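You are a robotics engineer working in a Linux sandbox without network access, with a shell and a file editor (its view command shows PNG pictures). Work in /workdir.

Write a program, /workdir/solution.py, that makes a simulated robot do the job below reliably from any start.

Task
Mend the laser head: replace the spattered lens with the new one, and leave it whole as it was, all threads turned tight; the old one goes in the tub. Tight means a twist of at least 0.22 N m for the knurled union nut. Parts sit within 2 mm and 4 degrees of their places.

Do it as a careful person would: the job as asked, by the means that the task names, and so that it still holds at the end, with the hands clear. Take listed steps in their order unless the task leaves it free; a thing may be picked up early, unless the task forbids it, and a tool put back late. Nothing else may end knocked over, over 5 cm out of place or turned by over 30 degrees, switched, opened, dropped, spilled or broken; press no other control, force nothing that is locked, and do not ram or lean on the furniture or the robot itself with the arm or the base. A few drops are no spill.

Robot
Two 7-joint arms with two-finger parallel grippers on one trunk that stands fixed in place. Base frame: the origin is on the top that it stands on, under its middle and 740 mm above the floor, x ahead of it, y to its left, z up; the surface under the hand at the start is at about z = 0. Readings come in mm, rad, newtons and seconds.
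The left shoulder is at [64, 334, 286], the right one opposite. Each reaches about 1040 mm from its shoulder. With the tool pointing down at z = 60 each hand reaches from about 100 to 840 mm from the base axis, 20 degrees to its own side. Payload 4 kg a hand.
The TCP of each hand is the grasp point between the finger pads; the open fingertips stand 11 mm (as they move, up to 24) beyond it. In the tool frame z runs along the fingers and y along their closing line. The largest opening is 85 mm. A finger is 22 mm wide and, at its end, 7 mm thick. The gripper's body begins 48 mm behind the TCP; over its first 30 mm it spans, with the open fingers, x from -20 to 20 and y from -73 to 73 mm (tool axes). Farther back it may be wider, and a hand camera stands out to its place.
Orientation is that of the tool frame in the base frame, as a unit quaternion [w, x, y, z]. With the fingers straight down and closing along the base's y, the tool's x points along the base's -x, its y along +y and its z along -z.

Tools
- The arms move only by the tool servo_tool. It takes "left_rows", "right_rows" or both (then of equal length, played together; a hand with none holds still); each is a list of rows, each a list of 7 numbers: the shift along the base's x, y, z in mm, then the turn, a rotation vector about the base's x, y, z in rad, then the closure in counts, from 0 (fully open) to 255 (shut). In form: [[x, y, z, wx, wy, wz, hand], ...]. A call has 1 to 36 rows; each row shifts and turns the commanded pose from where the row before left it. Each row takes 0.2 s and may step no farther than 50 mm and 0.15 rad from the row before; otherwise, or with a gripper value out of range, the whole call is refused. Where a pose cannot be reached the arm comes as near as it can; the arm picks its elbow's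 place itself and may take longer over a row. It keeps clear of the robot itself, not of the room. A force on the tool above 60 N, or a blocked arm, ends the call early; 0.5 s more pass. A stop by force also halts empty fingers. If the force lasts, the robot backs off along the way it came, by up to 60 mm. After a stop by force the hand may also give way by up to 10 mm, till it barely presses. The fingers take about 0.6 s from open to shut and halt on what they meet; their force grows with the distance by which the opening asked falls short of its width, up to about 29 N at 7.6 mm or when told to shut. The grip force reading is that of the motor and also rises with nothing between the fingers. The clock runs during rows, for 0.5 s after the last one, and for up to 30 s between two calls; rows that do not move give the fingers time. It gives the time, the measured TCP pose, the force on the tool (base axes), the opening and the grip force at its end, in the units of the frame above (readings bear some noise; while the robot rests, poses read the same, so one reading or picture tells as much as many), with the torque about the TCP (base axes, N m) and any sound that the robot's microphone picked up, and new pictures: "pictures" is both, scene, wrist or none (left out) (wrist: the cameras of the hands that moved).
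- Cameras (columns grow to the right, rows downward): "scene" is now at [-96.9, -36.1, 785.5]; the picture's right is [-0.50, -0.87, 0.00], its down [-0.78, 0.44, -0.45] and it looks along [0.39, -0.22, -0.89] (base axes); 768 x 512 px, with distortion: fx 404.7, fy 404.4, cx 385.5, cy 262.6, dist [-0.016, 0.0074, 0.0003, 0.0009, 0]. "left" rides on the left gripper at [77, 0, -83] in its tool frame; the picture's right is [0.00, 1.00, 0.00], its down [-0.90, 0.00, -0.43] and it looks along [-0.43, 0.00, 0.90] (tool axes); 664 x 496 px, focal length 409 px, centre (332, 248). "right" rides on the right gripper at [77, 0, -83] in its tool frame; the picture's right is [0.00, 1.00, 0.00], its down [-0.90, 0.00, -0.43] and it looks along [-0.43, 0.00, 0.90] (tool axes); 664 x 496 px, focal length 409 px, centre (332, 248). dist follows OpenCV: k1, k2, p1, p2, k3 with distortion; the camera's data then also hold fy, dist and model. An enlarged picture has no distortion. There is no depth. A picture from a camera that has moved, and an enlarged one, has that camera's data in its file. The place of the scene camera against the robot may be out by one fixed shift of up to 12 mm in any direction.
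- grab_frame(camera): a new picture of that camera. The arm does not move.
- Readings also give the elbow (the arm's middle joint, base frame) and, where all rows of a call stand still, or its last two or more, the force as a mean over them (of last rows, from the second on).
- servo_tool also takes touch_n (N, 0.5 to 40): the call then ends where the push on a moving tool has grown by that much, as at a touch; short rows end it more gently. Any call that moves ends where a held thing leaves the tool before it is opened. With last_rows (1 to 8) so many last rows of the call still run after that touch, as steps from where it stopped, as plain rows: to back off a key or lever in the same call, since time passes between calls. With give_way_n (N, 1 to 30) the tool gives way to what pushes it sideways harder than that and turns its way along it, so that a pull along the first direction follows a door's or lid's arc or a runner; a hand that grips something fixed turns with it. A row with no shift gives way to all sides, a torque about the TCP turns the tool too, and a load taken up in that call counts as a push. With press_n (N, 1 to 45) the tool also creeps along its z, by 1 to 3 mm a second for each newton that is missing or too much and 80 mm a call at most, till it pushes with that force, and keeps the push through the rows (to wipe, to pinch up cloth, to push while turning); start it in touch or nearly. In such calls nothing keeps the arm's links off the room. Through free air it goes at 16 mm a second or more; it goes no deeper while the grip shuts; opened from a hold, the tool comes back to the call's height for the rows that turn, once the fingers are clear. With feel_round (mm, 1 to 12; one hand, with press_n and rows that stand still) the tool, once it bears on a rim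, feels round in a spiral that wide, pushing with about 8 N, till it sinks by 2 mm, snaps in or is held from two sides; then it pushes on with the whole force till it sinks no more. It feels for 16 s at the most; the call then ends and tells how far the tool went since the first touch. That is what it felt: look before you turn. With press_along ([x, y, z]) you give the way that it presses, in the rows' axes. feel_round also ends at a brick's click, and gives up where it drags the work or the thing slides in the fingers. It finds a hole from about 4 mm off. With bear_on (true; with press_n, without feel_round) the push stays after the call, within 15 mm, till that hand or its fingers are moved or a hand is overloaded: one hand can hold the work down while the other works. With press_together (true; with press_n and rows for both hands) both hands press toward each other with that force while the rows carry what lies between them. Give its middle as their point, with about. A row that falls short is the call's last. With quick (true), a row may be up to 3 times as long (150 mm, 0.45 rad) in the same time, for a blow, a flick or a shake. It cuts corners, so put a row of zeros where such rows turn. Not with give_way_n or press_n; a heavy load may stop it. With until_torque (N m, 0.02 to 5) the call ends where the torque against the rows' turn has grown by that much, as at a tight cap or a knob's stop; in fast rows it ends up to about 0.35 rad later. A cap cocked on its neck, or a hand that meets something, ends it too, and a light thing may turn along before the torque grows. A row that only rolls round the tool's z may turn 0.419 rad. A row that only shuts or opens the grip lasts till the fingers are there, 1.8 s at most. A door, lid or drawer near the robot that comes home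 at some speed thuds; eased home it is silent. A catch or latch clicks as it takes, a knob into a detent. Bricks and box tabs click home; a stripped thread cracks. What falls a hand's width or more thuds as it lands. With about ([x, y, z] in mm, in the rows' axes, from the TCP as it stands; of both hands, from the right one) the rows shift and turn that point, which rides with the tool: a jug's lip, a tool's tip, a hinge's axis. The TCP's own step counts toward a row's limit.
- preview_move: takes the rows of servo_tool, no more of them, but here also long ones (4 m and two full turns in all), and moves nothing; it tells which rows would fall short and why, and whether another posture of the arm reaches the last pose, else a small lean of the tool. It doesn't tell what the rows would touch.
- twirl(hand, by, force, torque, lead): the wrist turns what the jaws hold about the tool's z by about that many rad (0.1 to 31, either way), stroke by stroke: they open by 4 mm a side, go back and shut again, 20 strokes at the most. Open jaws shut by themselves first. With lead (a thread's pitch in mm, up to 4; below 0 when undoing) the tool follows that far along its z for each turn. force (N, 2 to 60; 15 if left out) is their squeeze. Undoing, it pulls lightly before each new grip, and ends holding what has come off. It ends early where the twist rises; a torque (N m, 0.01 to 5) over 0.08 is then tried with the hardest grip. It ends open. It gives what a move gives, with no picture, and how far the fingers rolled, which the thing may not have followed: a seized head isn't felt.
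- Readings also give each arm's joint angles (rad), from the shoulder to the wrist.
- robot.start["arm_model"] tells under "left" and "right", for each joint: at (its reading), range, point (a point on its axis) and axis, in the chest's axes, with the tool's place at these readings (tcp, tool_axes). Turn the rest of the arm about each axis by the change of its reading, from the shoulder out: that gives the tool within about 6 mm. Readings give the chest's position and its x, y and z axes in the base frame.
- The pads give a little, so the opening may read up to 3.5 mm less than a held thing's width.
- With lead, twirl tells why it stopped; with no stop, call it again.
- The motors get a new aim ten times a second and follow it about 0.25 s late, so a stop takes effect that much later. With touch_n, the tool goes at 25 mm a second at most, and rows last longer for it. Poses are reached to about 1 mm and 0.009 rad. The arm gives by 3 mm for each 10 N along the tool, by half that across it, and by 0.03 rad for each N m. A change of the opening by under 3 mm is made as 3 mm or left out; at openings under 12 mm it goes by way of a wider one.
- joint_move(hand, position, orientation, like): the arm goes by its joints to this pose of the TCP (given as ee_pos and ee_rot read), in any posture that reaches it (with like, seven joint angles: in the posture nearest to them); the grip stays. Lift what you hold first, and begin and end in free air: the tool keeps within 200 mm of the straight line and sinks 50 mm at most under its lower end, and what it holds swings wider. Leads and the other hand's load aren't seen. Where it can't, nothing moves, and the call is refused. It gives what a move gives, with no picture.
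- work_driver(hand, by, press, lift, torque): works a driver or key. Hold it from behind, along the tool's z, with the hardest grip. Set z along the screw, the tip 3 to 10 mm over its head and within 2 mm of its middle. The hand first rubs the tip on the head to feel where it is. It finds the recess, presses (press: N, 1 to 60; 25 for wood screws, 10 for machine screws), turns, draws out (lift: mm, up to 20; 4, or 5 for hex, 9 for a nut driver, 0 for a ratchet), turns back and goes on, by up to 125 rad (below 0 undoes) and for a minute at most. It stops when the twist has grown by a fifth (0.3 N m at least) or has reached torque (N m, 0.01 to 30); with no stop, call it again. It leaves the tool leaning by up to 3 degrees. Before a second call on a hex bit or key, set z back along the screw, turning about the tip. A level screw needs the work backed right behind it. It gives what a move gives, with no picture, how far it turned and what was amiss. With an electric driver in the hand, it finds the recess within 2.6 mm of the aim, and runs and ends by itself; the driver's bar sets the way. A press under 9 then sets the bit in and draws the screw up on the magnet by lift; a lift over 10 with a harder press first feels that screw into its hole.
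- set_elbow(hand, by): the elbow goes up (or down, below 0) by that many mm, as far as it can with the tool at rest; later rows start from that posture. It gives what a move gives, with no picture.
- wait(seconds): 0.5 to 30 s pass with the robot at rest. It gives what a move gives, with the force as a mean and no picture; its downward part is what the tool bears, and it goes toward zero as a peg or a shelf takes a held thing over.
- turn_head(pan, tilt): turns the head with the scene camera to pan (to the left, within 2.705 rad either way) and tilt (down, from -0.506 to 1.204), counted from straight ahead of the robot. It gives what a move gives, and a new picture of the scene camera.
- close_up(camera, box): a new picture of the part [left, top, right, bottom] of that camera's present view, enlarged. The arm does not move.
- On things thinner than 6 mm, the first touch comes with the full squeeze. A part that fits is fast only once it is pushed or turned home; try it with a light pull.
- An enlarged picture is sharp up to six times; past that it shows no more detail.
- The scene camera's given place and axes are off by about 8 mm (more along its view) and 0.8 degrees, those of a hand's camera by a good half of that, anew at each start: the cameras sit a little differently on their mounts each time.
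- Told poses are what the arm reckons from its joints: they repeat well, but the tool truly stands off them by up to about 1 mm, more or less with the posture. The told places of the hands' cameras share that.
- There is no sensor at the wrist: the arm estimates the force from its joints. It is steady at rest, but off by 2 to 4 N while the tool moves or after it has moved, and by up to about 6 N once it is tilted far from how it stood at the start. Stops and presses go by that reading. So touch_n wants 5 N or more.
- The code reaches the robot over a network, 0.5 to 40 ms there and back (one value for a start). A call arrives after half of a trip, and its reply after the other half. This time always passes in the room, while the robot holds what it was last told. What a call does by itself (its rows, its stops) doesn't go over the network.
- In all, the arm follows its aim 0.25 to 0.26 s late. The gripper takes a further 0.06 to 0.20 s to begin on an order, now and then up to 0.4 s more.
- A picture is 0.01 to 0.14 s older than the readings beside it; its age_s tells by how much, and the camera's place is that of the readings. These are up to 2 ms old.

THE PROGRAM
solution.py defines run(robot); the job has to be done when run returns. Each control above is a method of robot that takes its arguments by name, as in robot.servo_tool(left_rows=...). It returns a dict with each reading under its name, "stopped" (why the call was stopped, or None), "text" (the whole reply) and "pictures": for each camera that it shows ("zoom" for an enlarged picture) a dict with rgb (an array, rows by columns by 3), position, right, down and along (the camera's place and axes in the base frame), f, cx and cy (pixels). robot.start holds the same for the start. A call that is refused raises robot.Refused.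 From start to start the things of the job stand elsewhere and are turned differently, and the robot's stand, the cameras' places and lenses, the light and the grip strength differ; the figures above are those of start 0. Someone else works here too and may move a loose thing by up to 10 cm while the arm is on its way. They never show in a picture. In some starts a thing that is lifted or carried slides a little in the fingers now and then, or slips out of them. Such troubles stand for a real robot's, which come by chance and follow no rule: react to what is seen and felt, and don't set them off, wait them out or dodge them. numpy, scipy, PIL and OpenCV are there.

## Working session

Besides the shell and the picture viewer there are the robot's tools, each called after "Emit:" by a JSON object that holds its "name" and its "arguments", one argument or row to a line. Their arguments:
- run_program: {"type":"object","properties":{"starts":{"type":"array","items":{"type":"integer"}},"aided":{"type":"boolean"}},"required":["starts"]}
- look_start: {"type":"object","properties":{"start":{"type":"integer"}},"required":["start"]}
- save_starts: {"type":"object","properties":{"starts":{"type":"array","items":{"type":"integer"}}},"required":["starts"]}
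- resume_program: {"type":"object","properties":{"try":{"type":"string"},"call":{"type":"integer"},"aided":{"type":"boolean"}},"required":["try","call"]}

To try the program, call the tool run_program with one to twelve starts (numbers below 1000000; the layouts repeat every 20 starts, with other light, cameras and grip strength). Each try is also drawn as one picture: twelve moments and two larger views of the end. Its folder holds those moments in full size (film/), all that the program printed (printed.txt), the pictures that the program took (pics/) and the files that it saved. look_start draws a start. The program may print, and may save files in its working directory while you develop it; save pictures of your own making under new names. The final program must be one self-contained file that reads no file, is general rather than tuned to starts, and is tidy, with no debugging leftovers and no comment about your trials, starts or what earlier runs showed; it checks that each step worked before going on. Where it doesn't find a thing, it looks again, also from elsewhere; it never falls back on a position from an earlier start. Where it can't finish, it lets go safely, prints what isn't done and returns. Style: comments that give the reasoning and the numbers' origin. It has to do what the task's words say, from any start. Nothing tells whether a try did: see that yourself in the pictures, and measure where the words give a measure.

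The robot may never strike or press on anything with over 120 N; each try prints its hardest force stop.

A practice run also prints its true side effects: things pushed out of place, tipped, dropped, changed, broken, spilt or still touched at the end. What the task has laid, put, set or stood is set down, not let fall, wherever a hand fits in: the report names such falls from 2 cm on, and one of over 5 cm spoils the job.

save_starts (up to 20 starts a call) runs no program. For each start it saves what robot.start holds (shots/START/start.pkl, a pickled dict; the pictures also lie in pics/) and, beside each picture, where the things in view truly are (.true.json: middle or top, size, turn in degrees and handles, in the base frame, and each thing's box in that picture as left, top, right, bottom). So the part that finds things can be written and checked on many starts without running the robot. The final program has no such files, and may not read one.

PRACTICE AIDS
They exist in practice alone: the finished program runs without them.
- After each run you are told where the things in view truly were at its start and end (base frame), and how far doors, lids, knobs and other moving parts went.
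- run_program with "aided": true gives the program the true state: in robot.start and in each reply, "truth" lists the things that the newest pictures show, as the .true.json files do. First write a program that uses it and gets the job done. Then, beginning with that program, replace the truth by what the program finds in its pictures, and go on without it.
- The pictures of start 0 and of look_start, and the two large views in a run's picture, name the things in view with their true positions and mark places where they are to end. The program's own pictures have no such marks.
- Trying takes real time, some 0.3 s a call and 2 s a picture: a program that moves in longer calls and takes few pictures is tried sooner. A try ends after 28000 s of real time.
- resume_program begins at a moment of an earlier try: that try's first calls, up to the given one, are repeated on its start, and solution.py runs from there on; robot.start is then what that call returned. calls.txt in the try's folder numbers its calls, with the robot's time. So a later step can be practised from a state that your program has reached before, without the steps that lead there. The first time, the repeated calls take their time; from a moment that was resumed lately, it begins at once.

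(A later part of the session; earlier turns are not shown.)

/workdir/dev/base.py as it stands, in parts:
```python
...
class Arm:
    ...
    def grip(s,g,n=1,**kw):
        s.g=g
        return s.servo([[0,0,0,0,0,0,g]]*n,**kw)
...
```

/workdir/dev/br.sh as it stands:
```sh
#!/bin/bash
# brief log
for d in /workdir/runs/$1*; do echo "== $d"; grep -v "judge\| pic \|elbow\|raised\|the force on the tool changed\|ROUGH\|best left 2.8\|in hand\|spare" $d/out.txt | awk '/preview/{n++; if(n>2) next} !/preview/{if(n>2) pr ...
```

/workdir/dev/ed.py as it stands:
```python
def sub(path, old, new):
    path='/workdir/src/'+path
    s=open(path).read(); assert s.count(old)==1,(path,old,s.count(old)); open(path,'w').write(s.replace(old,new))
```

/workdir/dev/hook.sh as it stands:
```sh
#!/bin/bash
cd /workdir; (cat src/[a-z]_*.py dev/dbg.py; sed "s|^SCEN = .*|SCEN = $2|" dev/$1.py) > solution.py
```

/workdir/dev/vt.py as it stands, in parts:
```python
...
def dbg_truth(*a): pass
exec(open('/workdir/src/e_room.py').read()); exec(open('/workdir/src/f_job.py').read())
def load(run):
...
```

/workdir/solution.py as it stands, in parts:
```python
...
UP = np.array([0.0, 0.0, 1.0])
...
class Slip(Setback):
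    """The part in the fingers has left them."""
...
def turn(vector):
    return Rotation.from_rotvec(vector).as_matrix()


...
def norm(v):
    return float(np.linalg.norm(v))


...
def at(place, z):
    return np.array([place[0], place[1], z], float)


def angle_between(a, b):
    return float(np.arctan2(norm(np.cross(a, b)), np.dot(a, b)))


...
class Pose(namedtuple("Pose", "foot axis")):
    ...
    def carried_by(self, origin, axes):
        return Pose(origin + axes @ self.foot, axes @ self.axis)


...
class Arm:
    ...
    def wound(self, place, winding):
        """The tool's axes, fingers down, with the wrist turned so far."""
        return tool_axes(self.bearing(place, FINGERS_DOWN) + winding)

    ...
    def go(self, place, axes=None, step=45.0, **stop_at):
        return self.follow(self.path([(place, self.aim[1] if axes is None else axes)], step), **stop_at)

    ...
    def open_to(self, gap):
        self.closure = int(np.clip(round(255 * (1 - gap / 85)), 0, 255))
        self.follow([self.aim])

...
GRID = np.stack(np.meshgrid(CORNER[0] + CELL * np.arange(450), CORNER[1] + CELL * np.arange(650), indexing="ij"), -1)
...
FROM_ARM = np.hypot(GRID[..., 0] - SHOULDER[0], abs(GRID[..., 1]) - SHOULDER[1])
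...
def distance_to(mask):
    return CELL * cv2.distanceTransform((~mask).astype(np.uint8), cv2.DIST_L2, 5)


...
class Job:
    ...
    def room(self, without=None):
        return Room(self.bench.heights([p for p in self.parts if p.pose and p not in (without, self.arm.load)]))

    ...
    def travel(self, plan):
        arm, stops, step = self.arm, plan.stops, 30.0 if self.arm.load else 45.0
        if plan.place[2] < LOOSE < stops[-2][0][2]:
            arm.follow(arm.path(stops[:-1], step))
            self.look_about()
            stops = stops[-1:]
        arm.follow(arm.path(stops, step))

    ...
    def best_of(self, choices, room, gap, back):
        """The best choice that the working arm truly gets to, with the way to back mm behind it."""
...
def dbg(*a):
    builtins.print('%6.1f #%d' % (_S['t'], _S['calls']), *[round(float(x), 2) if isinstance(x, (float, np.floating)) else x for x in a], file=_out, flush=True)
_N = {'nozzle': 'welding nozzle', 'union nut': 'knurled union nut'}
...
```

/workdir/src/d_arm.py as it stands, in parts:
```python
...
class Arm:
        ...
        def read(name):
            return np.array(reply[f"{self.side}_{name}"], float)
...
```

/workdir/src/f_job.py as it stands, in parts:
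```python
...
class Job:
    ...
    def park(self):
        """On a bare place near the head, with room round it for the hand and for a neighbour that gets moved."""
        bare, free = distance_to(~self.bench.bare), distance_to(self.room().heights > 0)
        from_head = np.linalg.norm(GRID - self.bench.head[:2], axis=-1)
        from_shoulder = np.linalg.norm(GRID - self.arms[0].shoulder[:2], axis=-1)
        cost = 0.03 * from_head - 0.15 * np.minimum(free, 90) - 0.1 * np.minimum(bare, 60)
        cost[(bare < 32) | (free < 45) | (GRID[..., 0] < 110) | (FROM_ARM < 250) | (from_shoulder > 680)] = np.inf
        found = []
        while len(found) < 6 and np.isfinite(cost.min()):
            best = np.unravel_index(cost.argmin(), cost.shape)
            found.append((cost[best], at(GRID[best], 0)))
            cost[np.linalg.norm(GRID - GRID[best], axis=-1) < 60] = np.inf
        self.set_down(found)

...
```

```bash
cd /workdir && python3 - <<'EOF'
exec(open('/workdir/dev/ed.py').read())
sub('f_job.py','while len(found) < 6 and','while len(found) < 10 and')
EOF
cat dev/x7.py; cat dev/lg.sh
```

```text
SCEN = None
def _run(robot):
    run_, call, seed, names, rad, tilt = SCEN
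    job = restore(robot, run_, call); rng = np.random.default_rng(seed); P = {p.name: p for p in job.parts}
    def until(step):
        job.step = step
        try: job.work()
        except Trouble as why: dbg('TROUBLE', why); return False
        return True
    def in_hand(part):
        def step():
            if job.arm.load is part and angle_between(job.arm.grip.axis, -UP) < 0.12: return True
            if job.arm.load: job.park()
            elif job.doubted: job.search(job.doubted[0])
            else: job.pick(part)
        return step
    def parked(part):
        def step():
            if job.arm.load: job.park()
            elif job.doubted: job.search(job.doubted[0])
            elif part.pose.tilt > 0.1 or part in job.stack: job.pick(part)
            else: return True
        return step
    for name in names:
        part = P[name]; t0 = _S['t']
        if not until(in_hand(part)): break
        dbg('ROUND got', name, _S['t'] - t0)
        arm = job.arm; a = rng.uniform(0, 2 * np.pi); r = rng.uniform(*rad)
        spot = at(arm.head + r * np.array([np.cos(a), np.sin(a), 0]), 200 if name == 'union nut' else 125)
        try:
            job.go_to(*job.holding_at(Pose(spot, UP), arm.wound(spot, 0.0)))
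            p, R = arm.aim; arm.go(p, R @ turn([0, rng.uniform(-tilt, tilt), 0])); arm.load = None; part.pose = Pose(spot, UP)
            arm.open_to(85); arm.go(p + 20 * UP, R); job.robot.wait(seconds=2)
        except Setback as why: dbg('hook', why)
        t = [t for t in job.robot.grab_frame(camera='scene')['truth'] + job.robot.grab_frame(camera=arm.side)['truth'] if t['name'] == _N.get(name, name)]
        dbg('ROUND dropped', name, 'at', spot - arm.head, '->', *([np.array(t[0]['centre']) - arm.head, t[0]['tilt']] if t else []))
        job.doubted.append(part); t0 = _S['t']
        if not until(in_hand(part)) or not until(parked(part)): break
        dbg('ROUND ok', name, _S['t'] - t0)
    job.wind_up()
#!/bin/bash
# short log: dev/lg.sh RUNPREFIX [pattern]
for d in /workdir/runs/$1*; do echo "== $(basename $d)"; grep -E "${2:-SLIP|SETBACK|TROUBLE|CRASH|DONE|MOVED|Error|preview|thud|crack}" $d/out.txt | cut -c1-${3:-170}; done
```

```bash
cd /workdir && cat > dev/x11.py <<'EOF'
SCEN = None
_step1 = Job.step; _left = {}; _rng = []
def step(self):
    arm, part = self.arm, self.arm.load
    if not _rng: _rng.append(np.random.default_rng(int(abs(self.robot.start['left_ee_pos'][0]) * 10) + SCEN[0])); _left.update(SCEN[1])
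    rng = _rng[0]
    if part and _left.get(part.name) and angle_between(arm.grip.axis, -UP) < 0.12:
        _left[part.name] -= 1
        free = distance_to(self.room().heights > 0); bare = distance_to(~self.bench.bare)
        ok = (free > 60) & (bare > 40) & (GRID[..., 0] > 130) & (FROM_ARM > 200) & (np.linalg.norm(GRID - arm.head[:2], axis=-1) < 260)
        for _ in range(30):
            spot = GRID[ok][rng.integers(ok.sum())]
            axes = arm.wound(at(spot, 60), rng.uniform(-2, 2)) @ turn([0, -rng.uniform(0.55, 0.75), 0])
            place = at(spot, {'nozzle': 25, 'union nut': 55, 'new lens': 30}[part.name]) - axes @ arm.grip.foot
            best = self.best_of([(0.0, place, axes)], self.room(), 70, 0.0)
            if best: break
        if best:
            self.travel(best); part.pose = arm.grip.carried_by(arm.place, arm.axes); arm.load = None
            arm.open_to(part.width + 14); arm.go(arm.aim[0] + 70 * UP); self.robot.wait(seconds=1)
            t = [t for t in self.robot.grab_frame(camera=arm.side)['truth'] if t['name'] == _N.get(part.name, part.name)]
            dbg('ROUND dropped', part.name, 'at', spot, '->', *([np.array(t[0]['centre']), t[0]['tilt']] if t else []))
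            raise Slip(part)
    return _step1(self)
Job.step = step
EOF
dev/hook.sh x11 "(1, {'nozzle': 2, 'union nut': 1, 'new lens': 1})"; python3 -c "import ast;ast.parse(open('/workdir/solution.py').read())"
```

```text
(no output)
```

Emit:
{"name": "run_program", "arguments": {
  "starts": [6,7,8,9,10,12,13,14,18,19],
  "aided": true
}}

```text
start 6: the program ran to its end; ended at 312 s after 166 calls; force stops 0; side effects: none; picture: runs/039_start6/film.png
truly, at the start (base frame, mm): new lens middle [132.0, 145.0, 8.0], turned -140.0 degrees; welding nozzle middle [225.0, 50.0, 150.0], turned -90.0 degrees; knurled union nut middle [225.0, 50.0, 114.0], turned -90.0 degrees; used tub top [225.0, -135.0, 4.0], turned -90.0 degrees; laser head leaflet middle [442.0, 131.0, 133.0], turned -105.0 degrees; optics pad middle [220.0, 220.0, 3.0], turned -90.0 degrees
truly, at the end (base frame, mm): new lens middle [132.0, 145.0, 8.0], turned -140.0 degrees; welding nozzle middle [111.0, 64.0, 42.0], turned -120.0 degrees; knurled union nut middle [305.0, 246.0, 18.0], turned 66.0 degrees; spattered lens middle [225.0, 50.0, 107.0], turned -90.0 degrees; used tub top [225.0, -135.0, 4.0], turned -90.0 degrees
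Looking for it, as the union nut slipped out of the fingers.
Stopping, as high <= 0.
Not done: the new lens is not in its place on the head; the nozzle is not in its place on the head; the union nut is not in its place on the head; the union nut is not tight; the spattered lens is not set down in the tub.

start 7: the program ran to its end; ended at 1149 s after 697 calls; force stops 0; side effects: none; picture: runs/039_start7/film.png
truly, at the start (base frame, mm): new lens middle [88.0, 59.0, 8.0], turned 79.0 degrees; welding nozzle middle [225.0, 100.0, 150.0], turned -90.0 degrees; knurled union nut middle [225.0, 100.0, 114.0], turned -90.0 degrees; used tub top [225.0, -85.0, 4.0], turned -90.0 degrees; laser head leaflet middle [428.0, 220.0, 133.0], turned -95.0 degrees; tub middle [225.0, -85.0, 16.0], turned -90.0 degrees
truly, at the end (base frame, mm): welding nozzle middle [225.0, 99.0, 150.0], turned -88.0 degrees; knurled union nut middle [225.0, 100.0, 114.0], turned -1.0 degrees; spattered lens middle [226.0, -85.0, 12.0], turned -60.0 degrees; used tub top [225.0, -85.0, 4.0], turned -90.0 degrees
Looking for it, as the union nut slipped out of the fingers.
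Looking for it, as the nozzle slipped out of the fingers.
Looking for it, as the new lens slipped out of the fingers.
Once more, as the nozzle met something on its way down.
Once more, as the nozzle met something on its way down.
Once more, as the nozzle met something on its way down.
Once more, as the nozzle met something on its way down.
Once more, as the nozzle is not where it should be.
Looking for it, as the nozzle slipped out of the fingers.
Once more, as the tub seemed to have been moved.
Once more, as no grip had room at the union nut.
Once more, as no grip had room at the union nut.
Once more, as no grip had room at the union nut.
Once more, as no grip had room at the union nut.
Looking for it, as the union nut slipped out of the fingers.
Once more, as no grip had room at the union nut.
The laser head is mended.

start 8: the program ran to its end; ended at 1002 s after 659 calls; force stops 0; side effects: none; picture: runs/039_start8/film.png
truly, at the start (base frame, mm): new lens middle [84.0, 176.0, 8.0], turned 100.0 degrees; welding nozzle middle [175.0, 0.0, 150.0], turned -90.0 degrees; knurled union nut middle [175.0, 0.0, 114.0], turned -90.0 degrees; used tub top [175.0, -185.0, 4.0], turned -90.0 degrees; laser head leaflet middle [421.0, 114.0, 133.0], turned -79.0 degrees
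truly, at the end (base frame, mm): welding nozzle middle [176.0, 0.0, 150.0], turned -100.0 degrees; knurled union nut middle [175.0, 0.0, 114.0], turned 86.0 degrees; spattered lens middle [177.0, -185.0, 12.0], turned -45.0 degrees; used tub top [175.0, -185.0, 4.0], turned -90.0 degrees
Looking for it, as the union nut slipped out of the fingers.
Looking for it, as the nozzle slipped out of the fingers.
Once more, as the left arm did not get where it should.
Once more, as the left arm did not get where it should.
Once more, as the left arm did not get where it should.
Looking for it, as the new lens slipped out of the fingers.
Once more, as no grip had room at the nozzle.
Looking for it, as the nozzle slipped out of the fingers.
Once more, as the nozzle is not where it should be.
Looking for it, as the nozzle slipped out of the fingers.
Looking for it, as the nozzle slipped out of the fingers.
The laser head is mended.

start 9: the program ran to its end; ended at 839 s after 500 calls; force stops 0; side effects: none; picture: runs/039_start9/film.png
truly, at the start (base frame, mm): new lens middle [285.0, -34.0, 8.0], turned 55.0 degrees; welding nozzle middle [275.0, 50.0, 150.0], turned -90.0 degrees; knurled union nut middle [275.0, 50.0, 114.0], turned -90.0 degrees; used tub top [275.0, -135.0, 4.0], turned -90.0 degrees; laser head leaflet middle [478.0, 21.0, 133.0], turned -92.0 degrees; tub middle [275.0, -135.0, 16.0], turned -90.0 degrees; optics pad middle [270.0, 220.0, 3.0], turned -90.0 degrees
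truly, at the end (base frame, mm): welding nozzle middle [276.0, 50.0, 150.0], turned 159.0 degrees; knurled union nut middle [275.0, 50.0, 114.0], turned 17.0 degrees; spattered lens middle [277.0, -135.0, 12.0], turned -59.0 degrees; used tub top [275.0, -135.0, 4.0], turned -90.0 degrees
Looking for it, as the union nut slipped out of the fingers.
Looking for it, as the nozzle slipped out of the fingers.
Looking for it, as the new lens slipped out of the fingers.
Looking for it, as the nozzle slipped out of the fingers.
The laser head is mended.

start 10: the program ran to its end; ended at 827 s after 484 calls; force stops 0; side effects: none; picture: runs/039_start10/film.png
truly, at the start (base frame, mm): new lens middle [136.0, 88.0, 8.0], turned -116.0 degrees; welding nozzle middle [275.0, 50.0, 150.0], turned -90.0 degrees; knurled union nut middle [275.0, 50.0, 114.0], turned -90.0 degrees; used tub top [275.0, -135.0, 4.0], turned -90.0 degrees; laser head leaflet middle [498.0, -56.0, 133.0], turned -77.0 degrees
truly, at the end (base frame, mm): welding nozzle middle [276.0, 50.0, 150.0], turned 81.0 degrees; knurled union nut middle [275.0, 50.0, 114.0], turned 169.0 degrees; spattered lens middle [278.0, -137.0, 12.0], turned -59.0 degrees; used tub top [277.0, -136.0, 4.0], turned -90.0 degrees
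Looking for it, as the union nut slipped out of the fingers.
Looking for it, as the nozzle slipped out of the fingers.
Looking for it, as the new lens slipped out of the fingers.
Looking for it, as the nozzle slipped out of the fingers.
The laser head is mended.

start 12: the program ran to its end; ended at 430 s after 254 calls; force stops 0; side effects: none; picture: runs/039_start12/film.png
truly, at the start (base frame, mm): new lens middle [191.0, -19.0, 14.0], turned -151.0 degrees; welding nozzle middle [225.0, 50.0, 150.0], turned -90.0 degrees; knurled union nut middle [225.0, 50.0, 114.0], turned -90.0 degrees; used tub top [225.0, -135.0, 4.0], turned -90.0 degrees; laser head leaflet middle [421.0, 113.0, 133.0], turned -97.0 degrees; optics pad middle [220.0, 220.0, 3.0], turned -90.0 degrees; tub middle [225.0, -135.0, 16.0], turned -90.0 degrees
truly, at the end (base frame, mm): new lens middle [110.0, 63.0, 8.0], turned -149.0 degrees; welding nozzle middle [314.0, 360.0, 14.0], turned -40.0 degrees; knurled union nut middle [296.0, 406.0, 18.0], turned 74.0 degrees; spattered lens middle [227.0, -135.0, 12.0], turned -60.0 degrees; used tub top [225.0, -135.0, 4.0], turned -90.0 degrees
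Looking for it, as the union nut slipped out of the fingers.
Looking for it, as the nozzle slipped out of the fingers.
Once more, as the new lens lies otherwise than it seemed.
Once more, as no grip had room at the new lens.
Stopping, as high <= 0.
Not done: the new lens is not in its place on the head; the nozzle is not in its place on the head; the union nut is not in its place on the head; the union nut is not tight.

start 13: the program ran to its end; ended at 786 s after 467 calls; force stops 0; side effects: none; picture: runs/039_start13/film.png
truly, at the start (base frame, mm): new lens middle [268.0, -9.0, 8.0], turned 81.0 degrees; welding nozzle middle [175.0, 0.0, 150.0], turned -90.0 degrees; knurled union nut middle [175.0, 0.0, 114.0], turned -90.0 degrees; used tub top [175.0, -185.0, 4.0], turned -90.0 degrees; laser head leaflet middle [461.0, 53.0, 133.0], turned -105.0 degrees
truly, at the end (base frame, mm): welding nozzle middle [175.0, 0.0, 150.0], turned 166.0 degrees; knurled union nut middle [175.0, 0.0, 114.0], turned -56.0 degrees; spattered lens middle [174.0, -185.0, 12.0], turned -45.0 degrees; used tub top [173.0, -185.0, 4.0], turned -90.0 degrees
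Looking for it, as the union nut slipped out of the fingers.
Looking for it, as the nozzle slipped out of the fingers.
Looking for it, as the new lens slipped out of the fingers.
Looking for it, as the nozzle slipped out of the fingers.
The laser head is mended.

start 14: the program ran to its end; ended at 782 s after 476 calls; force stops 0; side effects: none; picture: runs/039_start14/film.png
truly, at the start (base frame, mm): new lens middle [68.0, 97.0, 8.0], turned 42.0 degrees; welding nozzle middle [225.0, 100.0, 150.0], turned -90.0 degrees; knurled union nut middle [225.0, 100.0, 114.0], turned -90.0 degrees; used tub top [225.0, -85.0, 4.0], turned -90.0 degrees; laser head leaflet middle [502.0, 85.0, 133.0], turned -98.0 degrees; optics pad middle [220.0, 270.0, 3.0], turned -90.0 degrees; tub middle [225.0, -85.0, 16.0], turned -90.0 degrees
truly, at the end (base frame, mm): welding nozzle middle [225.0, 100.0, 150.0], turned 6.0 degrees; knurled union nut middle [225.0, 100.0, 114.0], turned 13.0 degrees; spattered lens middle [226.0, -85.0, 12.0], turned -59.0 degrees; used tub top [225.0, -85.0, 4.0], turned -90.0 degrees
Looking for it, as the union nut slipped out of the fingers.
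Looking for it, as the nozzle slipped out of the fingers.
Looking for it, as the new lens slipped out of the fingers.
Looking for it, as the nozzle slipped out of the fingers.
The laser head is mended.

start 18: the program ran to its end; ended at 766 s after 472 calls; force stops 0; side effects: none; picture: runs/039_start18/film.png
truly, at the start (base frame, mm): new lens middle [113.0, 3.0, 8.0], turned -157.0 degrees; welding nozzle middle [275.0, 50.0, 150.0], turned -90.0 degrees; knurled union nut middle [275.0, 50.0, 114.0], turned -90.0 degrees; used tub top [275.0, -135.0, 4.0], turned -90.0 degrees; laser head leaflet middle [491.0, 15.0, 133.0], turned -100.0 degrees; optics pad middle [270.0, 220.0, 3.0], turned -90.0 degrees; tub middle [275.0, -135.0, 16.0], turned -90.0 degrees
truly, at the end (base frame, mm): welding nozzle middle [275.0, 49.0, 150.0], turned -179.0 degrees; knurled union nut middle [275.0, 50.0, 114.0], turned 135.0 degrees; spattered lens middle [276.0, -135.0, 12.0], turned -60.0 degrees; used tub top [275.0, -135.0, 4.0], turned -90.0 degrees
Looking for it, as the union nut slipped out of the fingers.
Looking for it, as the nozzle slipped out of the fingers.
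Looking for it, as the new lens slipped out of the fingers.
Looking for it, as the nozzle slipped out of the fingers.
The laser head is mended.

start 19: the program ran to its end; ended at 816 s after 507 calls; force stops 0; side effects: none; picture: runs/039_start19/film.png
truly, at the start (base frame, mm): new lens middle [395.0, 160.0, 8.0], turned -74.0 degrees; welding nozzle middle [275.0, -50.0, 150.0], turned -90.0 degrees; knurled union nut middle [275.0, -50.0, 114.0], turned -90.0 degrees; used tub top [275.0, -235.0, 4.0], turned -90.0 degrees; laser head leaflet middle [514.0, -101.0, 133.0], turned -97.0 degrees; optics pad middle [270.0, 120.0, 3.0], turned -90.0 degrees; tub middle [275.0, -235.0, 16.0], turned -90.0 degrees
truly, at the end (base frame, mm): welding nozzle middle [275.0, -51.0, 150.0], turned 153.0 degrees; knurled union nut middle [275.0, -50.0, 114.0], turned 34.0 degrees; spattered lens middle [276.0, -236.0, 12.0], turned -60.0 degrees; used tub top [275.0, -235.0, 4.0], turned -90.0 degrees
Looking for it, as the union nut slipped out of the fingers.
Looking for it, as the nozzle slipped out of the fingers.
Looking for it, as the new lens slipped out of the fingers.
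Looking for it, as the nozzle slipped out of the fingers.
The laser head is mended.
```

```bash
cd /workdir && dev/br.sh 039_start7 175 | grep -v "^ *[0-9.]* #[0-9]* \(close\|stroke\|pull\|tip\|STEP\|head\|calib\)" | sed -n '8,400p' | awk 'NR>=1' | cut -c1-150 | head -150
```

```text
 258.8 #129 ROUND dropped union nut at [368. -46.] -> [441. -42.  27.] 90
 258.8 #129 SLIP the union nut slipped out of the fingers [367.37 -46.15  55.23]
 282.5 #147 best left 3.66 [441.35 -41.79 300.  ] 0.8 [ 0.  0. -1.] 1
 289.9 #151 best left 3.66 [441.35 -41.79 300.  ] -0.8 [ 0.  0. -1.] 1
 293.4 #153 INSPECT union nut c [441.26 -41.47  26.72] tilt 90.14 sure 0.84 ERR [ 0.3  0.5 -0.3] true tilt 90
 297.4 #155 best left 2.08 [224.76 100.45 158.19] -0.08 [ 0.  0. -1.] 18
 299.9 #157 SEE nozzle c [223.89 101.17 148.72] tilt 0.31 sure 0.72 ERR [-1.1  1.2 -1.3] true tilt 0
 307.5 #162 best left 2.69 [266.26 382.39  66.19] 0.69 [-0.04 -0.57 -0.82] 1
 322.4 #169 ROUND dropped nozzle at [264. 354.] -> [274. 421.  14.] 100
 322.4 #169 SLIP the nozzle slipped out of the fingers [264.65 353.53  24.39]
 337.0 #183 INSPECT nozzle c [273.72 421.22  13.95] tilt 100.38 sure 0.73 ERR [-0.3  0.2 -0. ] true tilt 100
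 341.8 #185 best left 20.08 [224.76 100.45 127.66] -0.08 [ 0.  0. -1.] 98
 344.6 #187 SEE spattered lens c [224.34 100.86 106.29] tilt 0.24 sure 0.9 ERR [-0.7  0.9 -0.7] true tilt 0
 352.5 #194 tub (array([225., -85.]), np.float64(1.5707963267948966))
 352.5 #195 GRIP spattered lens c [224.   -78.99 148.24] tilt 0.36 sure 0.95 ERR [0.  1.  0.2] true tilt 0
 352.5 #196 best left 7.35 [225.24 -85.02  33.16] 0.68 [ 0.01 -0.01 -1.  ] 18
 358.6 #201 GRIP spattered lens c [225.02 -84.93  23.21] tilt 0.27 sure 0.95 ERR [-1.   1.1  0.2] true tilt 1
 362.1 #203 set down spattered lens [225. -85.   4.] [0. 0. 1.] -0.09
 364.2 #206 SEE spattered lens c [225.58 -84.44  11.24] tilt 0.15 sure 0.89 ERR [-0.4  0.6 -0.8] true tilt 0
 365.3 #208 best left 6.95 [87.91 59.   28.18] -0.15 [-0.01  0.   -1.  ] 12
 376.0 #212 SEE new lens c [87.87 59.99  7.38] tilt 0.23 sure 0.95 ERR [-0.1  1.  -0.6] true tilt 0
 382.0 #217 best left 8.13 [326.61 -48.32  52.58] -1.46 [ 0.59  0.18 -0.79] 1
 395.3 #224 ROUND dropped new lens at [344. -44.] -> [353. -41.   8.] 0
 395.3 #224 SLIP the new lens slipped out of the fingers [343.56 -44.2   29.4 ]
 407.0 #232 best left 7.47 [351.86 -39.38 130.  ] 0.8 [ 0.  0. -1.] 1
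 416.2 #238 INSPECT new lens c [352.83 -40.2    7.92] tilt 0.14 sure 0.95 ERR [-0.2  0.8 -0.1] true tilt 0
 422.8 #240 best left 5.18 [352.78 -40.2   29.08] -1.15 [ 0.  0. -1.] 3
 425.7 #244 SEE new lens c [353.15 -39.69   7.38] tilt 0.2 sure 0.97 ERR [ 0.1  1.3 -0.6] true tilt 0
 432.0 #249 GRIP new lens c [354.11 -39.46  28.07] tilt 0.09 sure 0.97 ERR [0.1 0.5 0.1] true tilt 0
 436.2 #253 GRIP new lens c [224.66 100.05 131.47] tilt 0.22 sure 0.89 ERR [-0.3  1.1 -0.5] true tilt 0
 437.8 #255 GRIP new lens c [224.09 100.47 116.29] tilt 0.08 sure 0.96 ERR [-0.9  0.5  0.3] true tilt 0
 440.9 #257 on head new lens -0.01 [ 0.5  3.  -0.1]
 443.0 #260 SEE new lens c [224.61 100.38 106.55] tilt 0.33 sure 0.92 ERR [-0.4  0.4 -0.5] true tilt 0
 445.0 #263 best left 13.83 [274.53 429.37  28.86] 0.55 [-0.07 -0.68 -0.73] 1
 453.4 #267 SEE nozzle c [274.07 419.81  14.11] tilt 99.24 sure 0.77 ERR [ 0.1 -1.2  0.1] true tilt 100
 461.0 #272 GRIP nozzle c [274.33 414.91  34.19] tilt 99.3 sure 0.66 ERR [-0.7 -6.1  0.2] true tilt 99
 461.0 #273 GRIP nozzle c [274.24 414.62  34.13] tilt 99.32 sure 0.66 ERR [-0.8 -6.4  0.1] true tilt 99
 461.0 #274    preview: left hand would fall short: row 3, 4, 5, 6, 7 (row 3: joint 4 at its end (1 is at the shoulder); short by 23.0 mm and 0.087 ra
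 461.0 #275    preview: left hand would fall short: row 5, 6 (row 5: joint 4 at its end (1 is at the shoulder); short by 121.0 mm and 0.506 rad; anoth
 461.0 #276 best left -5.33 [ 301.38 -272.55   52.41] 0.24 [ 0.41 -0.74 -0.54] 21
 479.7 #281 set down nozzle [ 310. -288.    0.] [ 0. -0.  1.] 19.0
 479.7 #281 SETBACK the nozzle met something on its way down
 482.7 #284 GRIP nozzle c [ 304.08 -273.36   73.74] tilt 18.0 sure 0.22 ERR [ 5.1 -3.4 18.7] true tilt 0
 482.7 #285 GRIP nozzle c [ 302.66 -271.95   77.01] tilt 20.13 sure 0.25 ERR [ 3.7 -1.9 22. ] true tilt 0
 482.7 #286 best left -4.72 [ 273.38 -194.55   52.41] 0.26 [ 0.41 -0.74 -0.54] 21
 493.8 #290 set down nozzle [ 282. -210.    0.] [ 0. -0.  1.] 19.46
 493.8 #290 SETBACK the nozzle met something on its way down
 495.1 #292 GRIP nozzle c [ 273.95 -193.35   75.68] tilt 32.18 sure 0.28 ERR [ 3.  -4.3 18.7] true tilt 4
 495.1 #293 GRIP nozzle c [ 275.48 -196.13   71.56] tilt 36.07 sure 0.28 ERR [ 4.5 -7.1 14.6] true tilt 4
 495.1 #294    preview: left hand would fall short: row 4, 5, 6, 7, 8, 9, 10 (row 4: joint 4 at its end (1 is at the shoulder); short by 139.0 mm and 
 495.1 #295    preview: left hand would fall short: row 4, 5, 6, 7, 8, 9, 10 (row 4: joint 4 at its end (1 is at the shoulder); short by 114.0 mm and 
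 495.1 #296 best left -3.82 [252.81 489.07  52.41] -2.22 [ 0.72 -0.43 -0.54] 21
 513.7 #300 set down nozzle [268. 480.   0.] [ 0. -0.  1.] 19.7
 513.7 #300 SETBACK the nozzle met something on its way down
 518.0 #303 GRIP nozzle c [245.84 493.53  73.08] tilt 12.17 sure 0.15 ERR [ 2.8 -1.5 17.1] true tilt 3
 518.0 #304 GRIP nozzle c [241.25 490.52  77.08] tilt 9.85 sure 0.15 ERR [-1.7 -4.5 21.1] true tilt 3
 526.4 #306 best left -2.41 [210.81 535.07  52.41] -2.32 [ 0.72 -0.43 -0.54] 21
 532.6 #310 set down nozzle [226. 526.   0.] [ 0. -0.  1.] 19.76
 532.6 #310 SETBACK the nozzle met something on its way down
 540.4 #315 GRIP nozzle c [272.45 649.65 410.7 ] tilt 56.29 sure 0.52 ERR [3.5 4.6 5.7] true tilt 62
 540.4 #316 GRIP nozzle c [269.82 645.39 406.82] tilt 60.59 sure 0.8 ERR [0.8 0.4 1.8] true tilt 62
 540.4 #317    preview: left hand would fall short: row 5, 6, 7, 8, 9 (row 5: joint 4 at its end (1 is at the shoulder); short by 33.0 mm and 0.087 ra
 540.4 #318    preview: left hand would fall short: row 6, 7, 8, 9 (row 6: joint 4 at its end (1 is at the shoulder); short by 144.0 mm and 0.384 rad;
 540.4 #319 best left -5.58 [ 277.52 -201.67   68.76] 0.26 [ 0.43 -0.76 -0.5 ] 8
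 558.0 #324 GRIP nozzle c [ 283.07 -211.     50.57] tilt 2.21 sure 0.38 ERR [ 0.1  0.  -0.4] true tilt 1
 562.7 #326 set down nozzle [ 282. -210.    0.] [-0. -0.  1.] -0.48
 565.4 #329 SEE nozzle c [ 281.24 -207.83   38.61] tilt 1.41 sure 0.46 ERR [ 0.2  0.2 -3.4] true tilt 0
 565.4 #329 SETBACK the nozzle is not where it should be
 568.0 #331    q left [ 1.14  0.78 -0.27  2.53 -0.36 -1.21  0.13] [188.2  66.  586.8] [240.7, -134.7, 118.4] 5 ['left hand out of reach, approached as
 575.2 #337 best left 4.8 [ 278.87 -205.86  130.  ] 0.8 [ 0.  0. -1.] 1
 581.0 #342 best left 3.66 [ 278.87 -205.86  130.  ] -0.8 [ 0.  0. -1.] 1
 584.3 #344 INSPECT nozzle c [ 280.66 -207.46   42.3 ] tilt 0.51 sure 0.72 ERR [-0.3  0.5  0.3] true tilt 0
 586.8 #346 best left 2.23 [ 280.6  -207.43   50.49] 0.1 [ 0.01 -0.   -1.  ] 13
 590.6 #350 SEE nozzle c [ 280.22 -206.36   40.32] tilt 0.38 sure 0.72 ERR [-0.8  1.6 -1.7] true tilt 0
 598.1 #355 best left 21.2 [314.35 -72.59  67.63] -1.2 [ 0.44  0.3  -0.85] 1
 599.7 #356    stopped: stopped in row 4 (left hand): the held thing left the tool; the commanded pose is now the measured one
 599.7 #356 SLIP the nozzle slipped out of the fingers [ 280.68 -206.3   113.52]
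 607.2 #364 best left 4.8 [ 280.09 -207.51  130.  ] 0.8 [ 0.  0. -1.] 1
 610.4 #368 best left 3.66 [ 280.09 -207.51  130.  ] -0.8 [ 0.  0. -1.] 1
 613.9 #370 INSPECT nozzle c [ 281.5  -208.12   41.82] tilt 0.56 sure 0.73 ERR [-0.5  0.9 -0.2] true tilt 0
 616.6 #372 best left 2.22 [ 281.43 -208.08   50.01] -0.08 [ 0.01 -0.   -1.  ] 12
 618.6 #374 SETBACK the tub seemed to have been moved
 622.2 #378 best left 2.22 [ 281.43 -208.08   50.01] -0.08 [ 0.01 -0.   -1.  ] 12
 625.6 #382 SEE nozzle c [ 281.25 -207.62   40.8 ] tilt 0.45 sure 0.72 ERR [-0.8  1.4 -1.2] true tilt 0
 632.6 #387 GRIP nozzle c [ 281.66 -208.51   62.76] tilt 0.14 sure 0.83 ERR [-0.3  1.5  0.8] true tilt 0
 637.9 #391 GRIP nozzle c [224.63 100.51 174.39] tilt 0.37 sure 0.85 ERR [-0.4  1.5  0.4] true tilt 1
 639.2 #393 GRIP nozzle c [224.72 100.23 159.64] tilt 0.22 sure 0.83 ERR [-0.3  1.2 -0.4] true tilt 1
 642.5 #395 on head nozzle 0.04 [ 1.3  0.9 -1.4]
 645.0 #398 SEE nozzle c [224.3  100.34 148.81] tilt 0.13 sure 0.79 ERR [-0.7  1.3 -1.2] true tilt 0
 645.0 #399 SETBACK no grip had room at the union nut
 647.4 #401 best left 3.66 [441.26 -41.47 300.  ] 0.8 [ 0.  0. -1.] 1
 664.0 #415 best left 3.66 [440.8  -41.73 300.  ] 0.8 [ 0.  0. -1.] 1
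 671.4 #419 best left 3.66 [440.8  -41.73 300.  ] -0.8 [ 0.  0. -1.] 1
 674.9 #421 INSPECT union nut c [441.02 -41.35  27.43] tilt 91.34 sure 0.77 ERR [0.  0.6 0.4] true tilt 90
 674.9 #421 SETBACK no grip had room at the union nut
 678.5 #423 best left 3.66 [441.02 -41.35 300.  ] 0.8 [ 0.  0. -1.] 1
 695.0 #437 best left 3.66 [440.56 -41.84 300.  ] 0.8 [ 0.  0. -1.] 1
 702.8 #441 best left 3.66 [440.56 -41.84 300.  ] -0.8 [ 0.  0. -1.] 1
 706.4 #443 INSPECT union nut c [440.98 -42.07  27.29] tilt 90.47 sure 0.84 ERR [-0.  -0.1  0.3] true tilt 90
 706.4 #443 SETBACK no grip had room at the union nut
 710.0 #445 best left 3.66 [440.98 -42.07 300.  ] 0.8 [ 0.  0. -1.] 1
 727.3 #459 best left 3.66 [440.39 -41.67 300.  ] 0.8 [ 0.  0. -1.] 1
 734.4 #463 best left 3.66 [440.39 -41.67 300.  ] -0.8 [ 0.  0. -1.] 1
 738.0 #465 INSPECT union nut c [440.84 -41.61  26.63] tilt 91.44 sure 0.79 ERR [-0.2  0.4 -0.4] true tilt 90
 742.4 #467 best left 23.56 [436.37 -47.    78.15] -1.56 [ 0.  0. -1.] 1
 749.0 #471 drag union nut [-20.   -34.64   0.  ] [436.7 -47.5  76.7] [1.1 0.3 0.2] True
 751.5 #472 MOVED knurled union nut [442. -42.  27.] [431. -60.  32.] 51 hand [436.7 -47.5  76.7]
 751.5 #472 dragged [416.5 -82.4  77.9] [-0.9 -0.5  2.2]
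 752.3 #473 MOVED knurled union nut [431. -60.  32.] [417. -76.  20.] 5 hand [416.5 -82.4  77.9]
 752.3 #473 SETBACK no grip had room at the union nut
 756.0 #477 best left 3.66 [440.84 -41.61 300.  ] 0.8 [ 0.  0. -1.] 1
 763.5 #481 best left 20.8 [420.42 -71.57 130.  ] 0.8 [ 0.  0. -1.] 1
 774.7 #488 best right 20.8 [420.42 -71.57 130.  ] -0.8 [ 0.  0. -1.] 1
 779.0 #490 INSPECT union nut c [419.74 -72.08  17.85] tilt 1.06 sure 0.85 ERR [-0.3 -0.1 -0.2] true tilt 0
 789.2 #494 best left 6.34 [420.22 -71.96  44.76] -2.07 [-0.02 -0.   -1.  ] 7
 798.5 #498 SEE union nut c [420.05 -72.01  17.23] tilt 0.35 sure 0.78 ERR [ 0.1 -0.  -0.8] true tilt 0
 805.0 #503 GRIP union nut c [420.17 -71.66  37.76] tilt 1.2 sure 0.91 ERR [ 0.2  0.3 -0.2] true tilt 0
 806.7 #505    stopped: stopped in row 4 (left hand): the held thing left the tool; the commanded pose is now the measured one
 806.7 #505 SLIP the union nut slipped out of the fingers [421.02 -71.2  128.46]
 850.8 #533 best left 4.3 [417.45 -41.29 300.  ] -2.3 [ 0.  0. -1.] 1
 854.2 #535 INSPECT union nut c [416.15 -41.63  20.44] tilt 9.11 sure 0.74 ERR [-0.9 -0.6  2.4] true tilt 0
 859.8 #537 best left 6.18 [420.9  -49.87  62.77] -0.18 [-0.19  0.34 -0.92] 51
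 865.7 #540 MOVED knurled union nut [417. -41.  18.] [424. -85.  18.] 0 hand [423.4 -54.7 197. ]
 868.9 #541 drag union nut [ 10.35 -38.64   0.  ] [419.1 -45.9  53.3] [ 0.6  0.6 -1.1] False
 869.6 #542 SETBACK no grip had room at the union nut
 873.4 #546    preview: left hand would fall short: row 2 (row 2: joint 6 at its end (1 is at the shoulder); short by 17.0 mm and 0.017 rad; another p
 873.4 #547    preview: left hand would fall short: row 2 (row 2: joint 6 at its end (1 is at the shoulder); short by 17.0 mm and 0.017 rad; another p
   ( 4 previews)
 876.0 #550    q left [ 0.9   0.92  0.17  0.56 -0.04  2.04  0.26] [273.1  70.2 539. ] [426.6, -59.7, 281.7] 22 ['left hand out of reach, approached as
 882.0 #553 best right 2.8 [416.15 -41.63 300.  ] 0.8 [ 0.  0. -1.] 1
 916.4 #575 best left 4.3 [426.07 -90.7  300.  ] -2.3 [ 0.  0. -1.] 1
 919.7 #577 INSPECT union nut c [428.41 -85.07  25.42] tilt 88.24 sure 0.26 ERR [3.4 5.9 7.4] true tilt 0
 957.0 #600 INSPECT union nut c [425.24 -91.09  17.63] tilt 0.34 sure 0.75 ERR [ 0.2 -0.1 -0.4] true tilt 0
 962.3 #602 best left 7.74 [425.08 -91.1   44.55] 0.99 [ 0.01  0.   -1.  ] 2
 967.2 #606 SEE union nut c [425.03 -91.07  17.74] tilt 0.97 sure 0.88 ERR [ 0.  -0.1 -0.3] true tilt 0
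 973.8 #611 GRIP union nut c [424.78 -90.44  37.47] tilt 1.26 sure 0.94 ERR [-0.2 -0.4  0.5] true tilt 0
 979.1 #615 GRIP union nut c [224.86 100.53 219.12] tilt 0.22 sure 0.96 ERR [-0.1 -0.5 -0.9] true tilt 1
 981.0 #617 GRIP union nut c [224.53 100.21 191.09] tilt 0.2 sure 0.96 ERR [-0.5 -0.8 -0.9] true tilt 1
 991.0 #620 on head union nut 0.29 [-0.1  2.2 -0.1]
 993.2 #623 SEE union nut c [224.51  99.84 119.71] tilt 0.66 sure 0.91 ERR [-0.5 -0.2 -0.3] true tilt 0
1110.5 #664    stopped: stopped in row 8 (left hand): the torque grew by the amount asked; the commanded pose is now the measured one
1112.4 #667 SEE union nut c [224.55 100.58 113.68] tilt 0.82 sure 0.93 ERR [-0.4  0.6 -0.3] true tilt 0
1113.4 #669 best left 15.71 [228.88  92.43 126.41] -0.05 [-0.28  0.49 -0.83] 10
1136.6 #687 twists [0.25 0.3  0.16 0.48 0.36] [-0.9 -0.4 -0.6]
1138.8 #690 SEE union nut c [225.2  100.15 114.38] tilt 0.27 sure 0.89 ERR [0.2 0.2 0.4] true tilt 0
1143.7 #694 tub (array([226., -85.]), np.float64(1.5707963267948966))
1143.7 #695 SEE spattered lens c [225.41 -84.82  10.53] tilt 0.08 sure 0.87 ERR [-0.6  0.2 -1.5] true tilt 0
1149.3 #697 DONE []
```

```bash
cd /workdir; ls; ls src dev; wc -l src/*; cat dev/build.sh; cat dev/hook.sh
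```

```text
dev
out.txt
pics
runs
shots
solution.py
src
start0
dev:
base.py
br.sh
build.sh
dbg.py
e1.py
e10.py
e11.py
e12.py
e13.py
e2.py
e3.py
e4.py
e5.py
e6.py
e7.py
e8.py
e9.py
ed.py
ev.py
ev2.py
hook.sh
lg.sh
m.py
pp.py
sh.py
show.py
vt.py
x1.py
x10.py
x11.py
x2.py
x3.py
x4.py
x5.py
x6.py
x7.py
x8.py
x9.py

src:
a_head.py
b_vision.py
c_find.py
d_arm.py
e_room.py
f_job.py
  101 src/a_head.py
  261 src/b_vision.py
  172 src/c_find.py
  231 src/d_arm.py
  113 src/e_room.py
  867 src/f_job.py
 1745 total
#!/bin/bash
cd /workdir
if [ "$1" = final ]; then cat src/[a-z]_*.py | grep -v '#D$' > solution.py; else cat src/[a-z]_*.py dev/dbg.py > solution.py; fi
python3 -c "import ast;ast.parse(open('/workdir/solution.py').read())"
#!/bin/bash
cd /workdir; (cat src/[a-z]_*.py dev/dbg.py; sed "s|^SCEN = .*|SCEN = $2|" dev/$1.py) > solution.py
```

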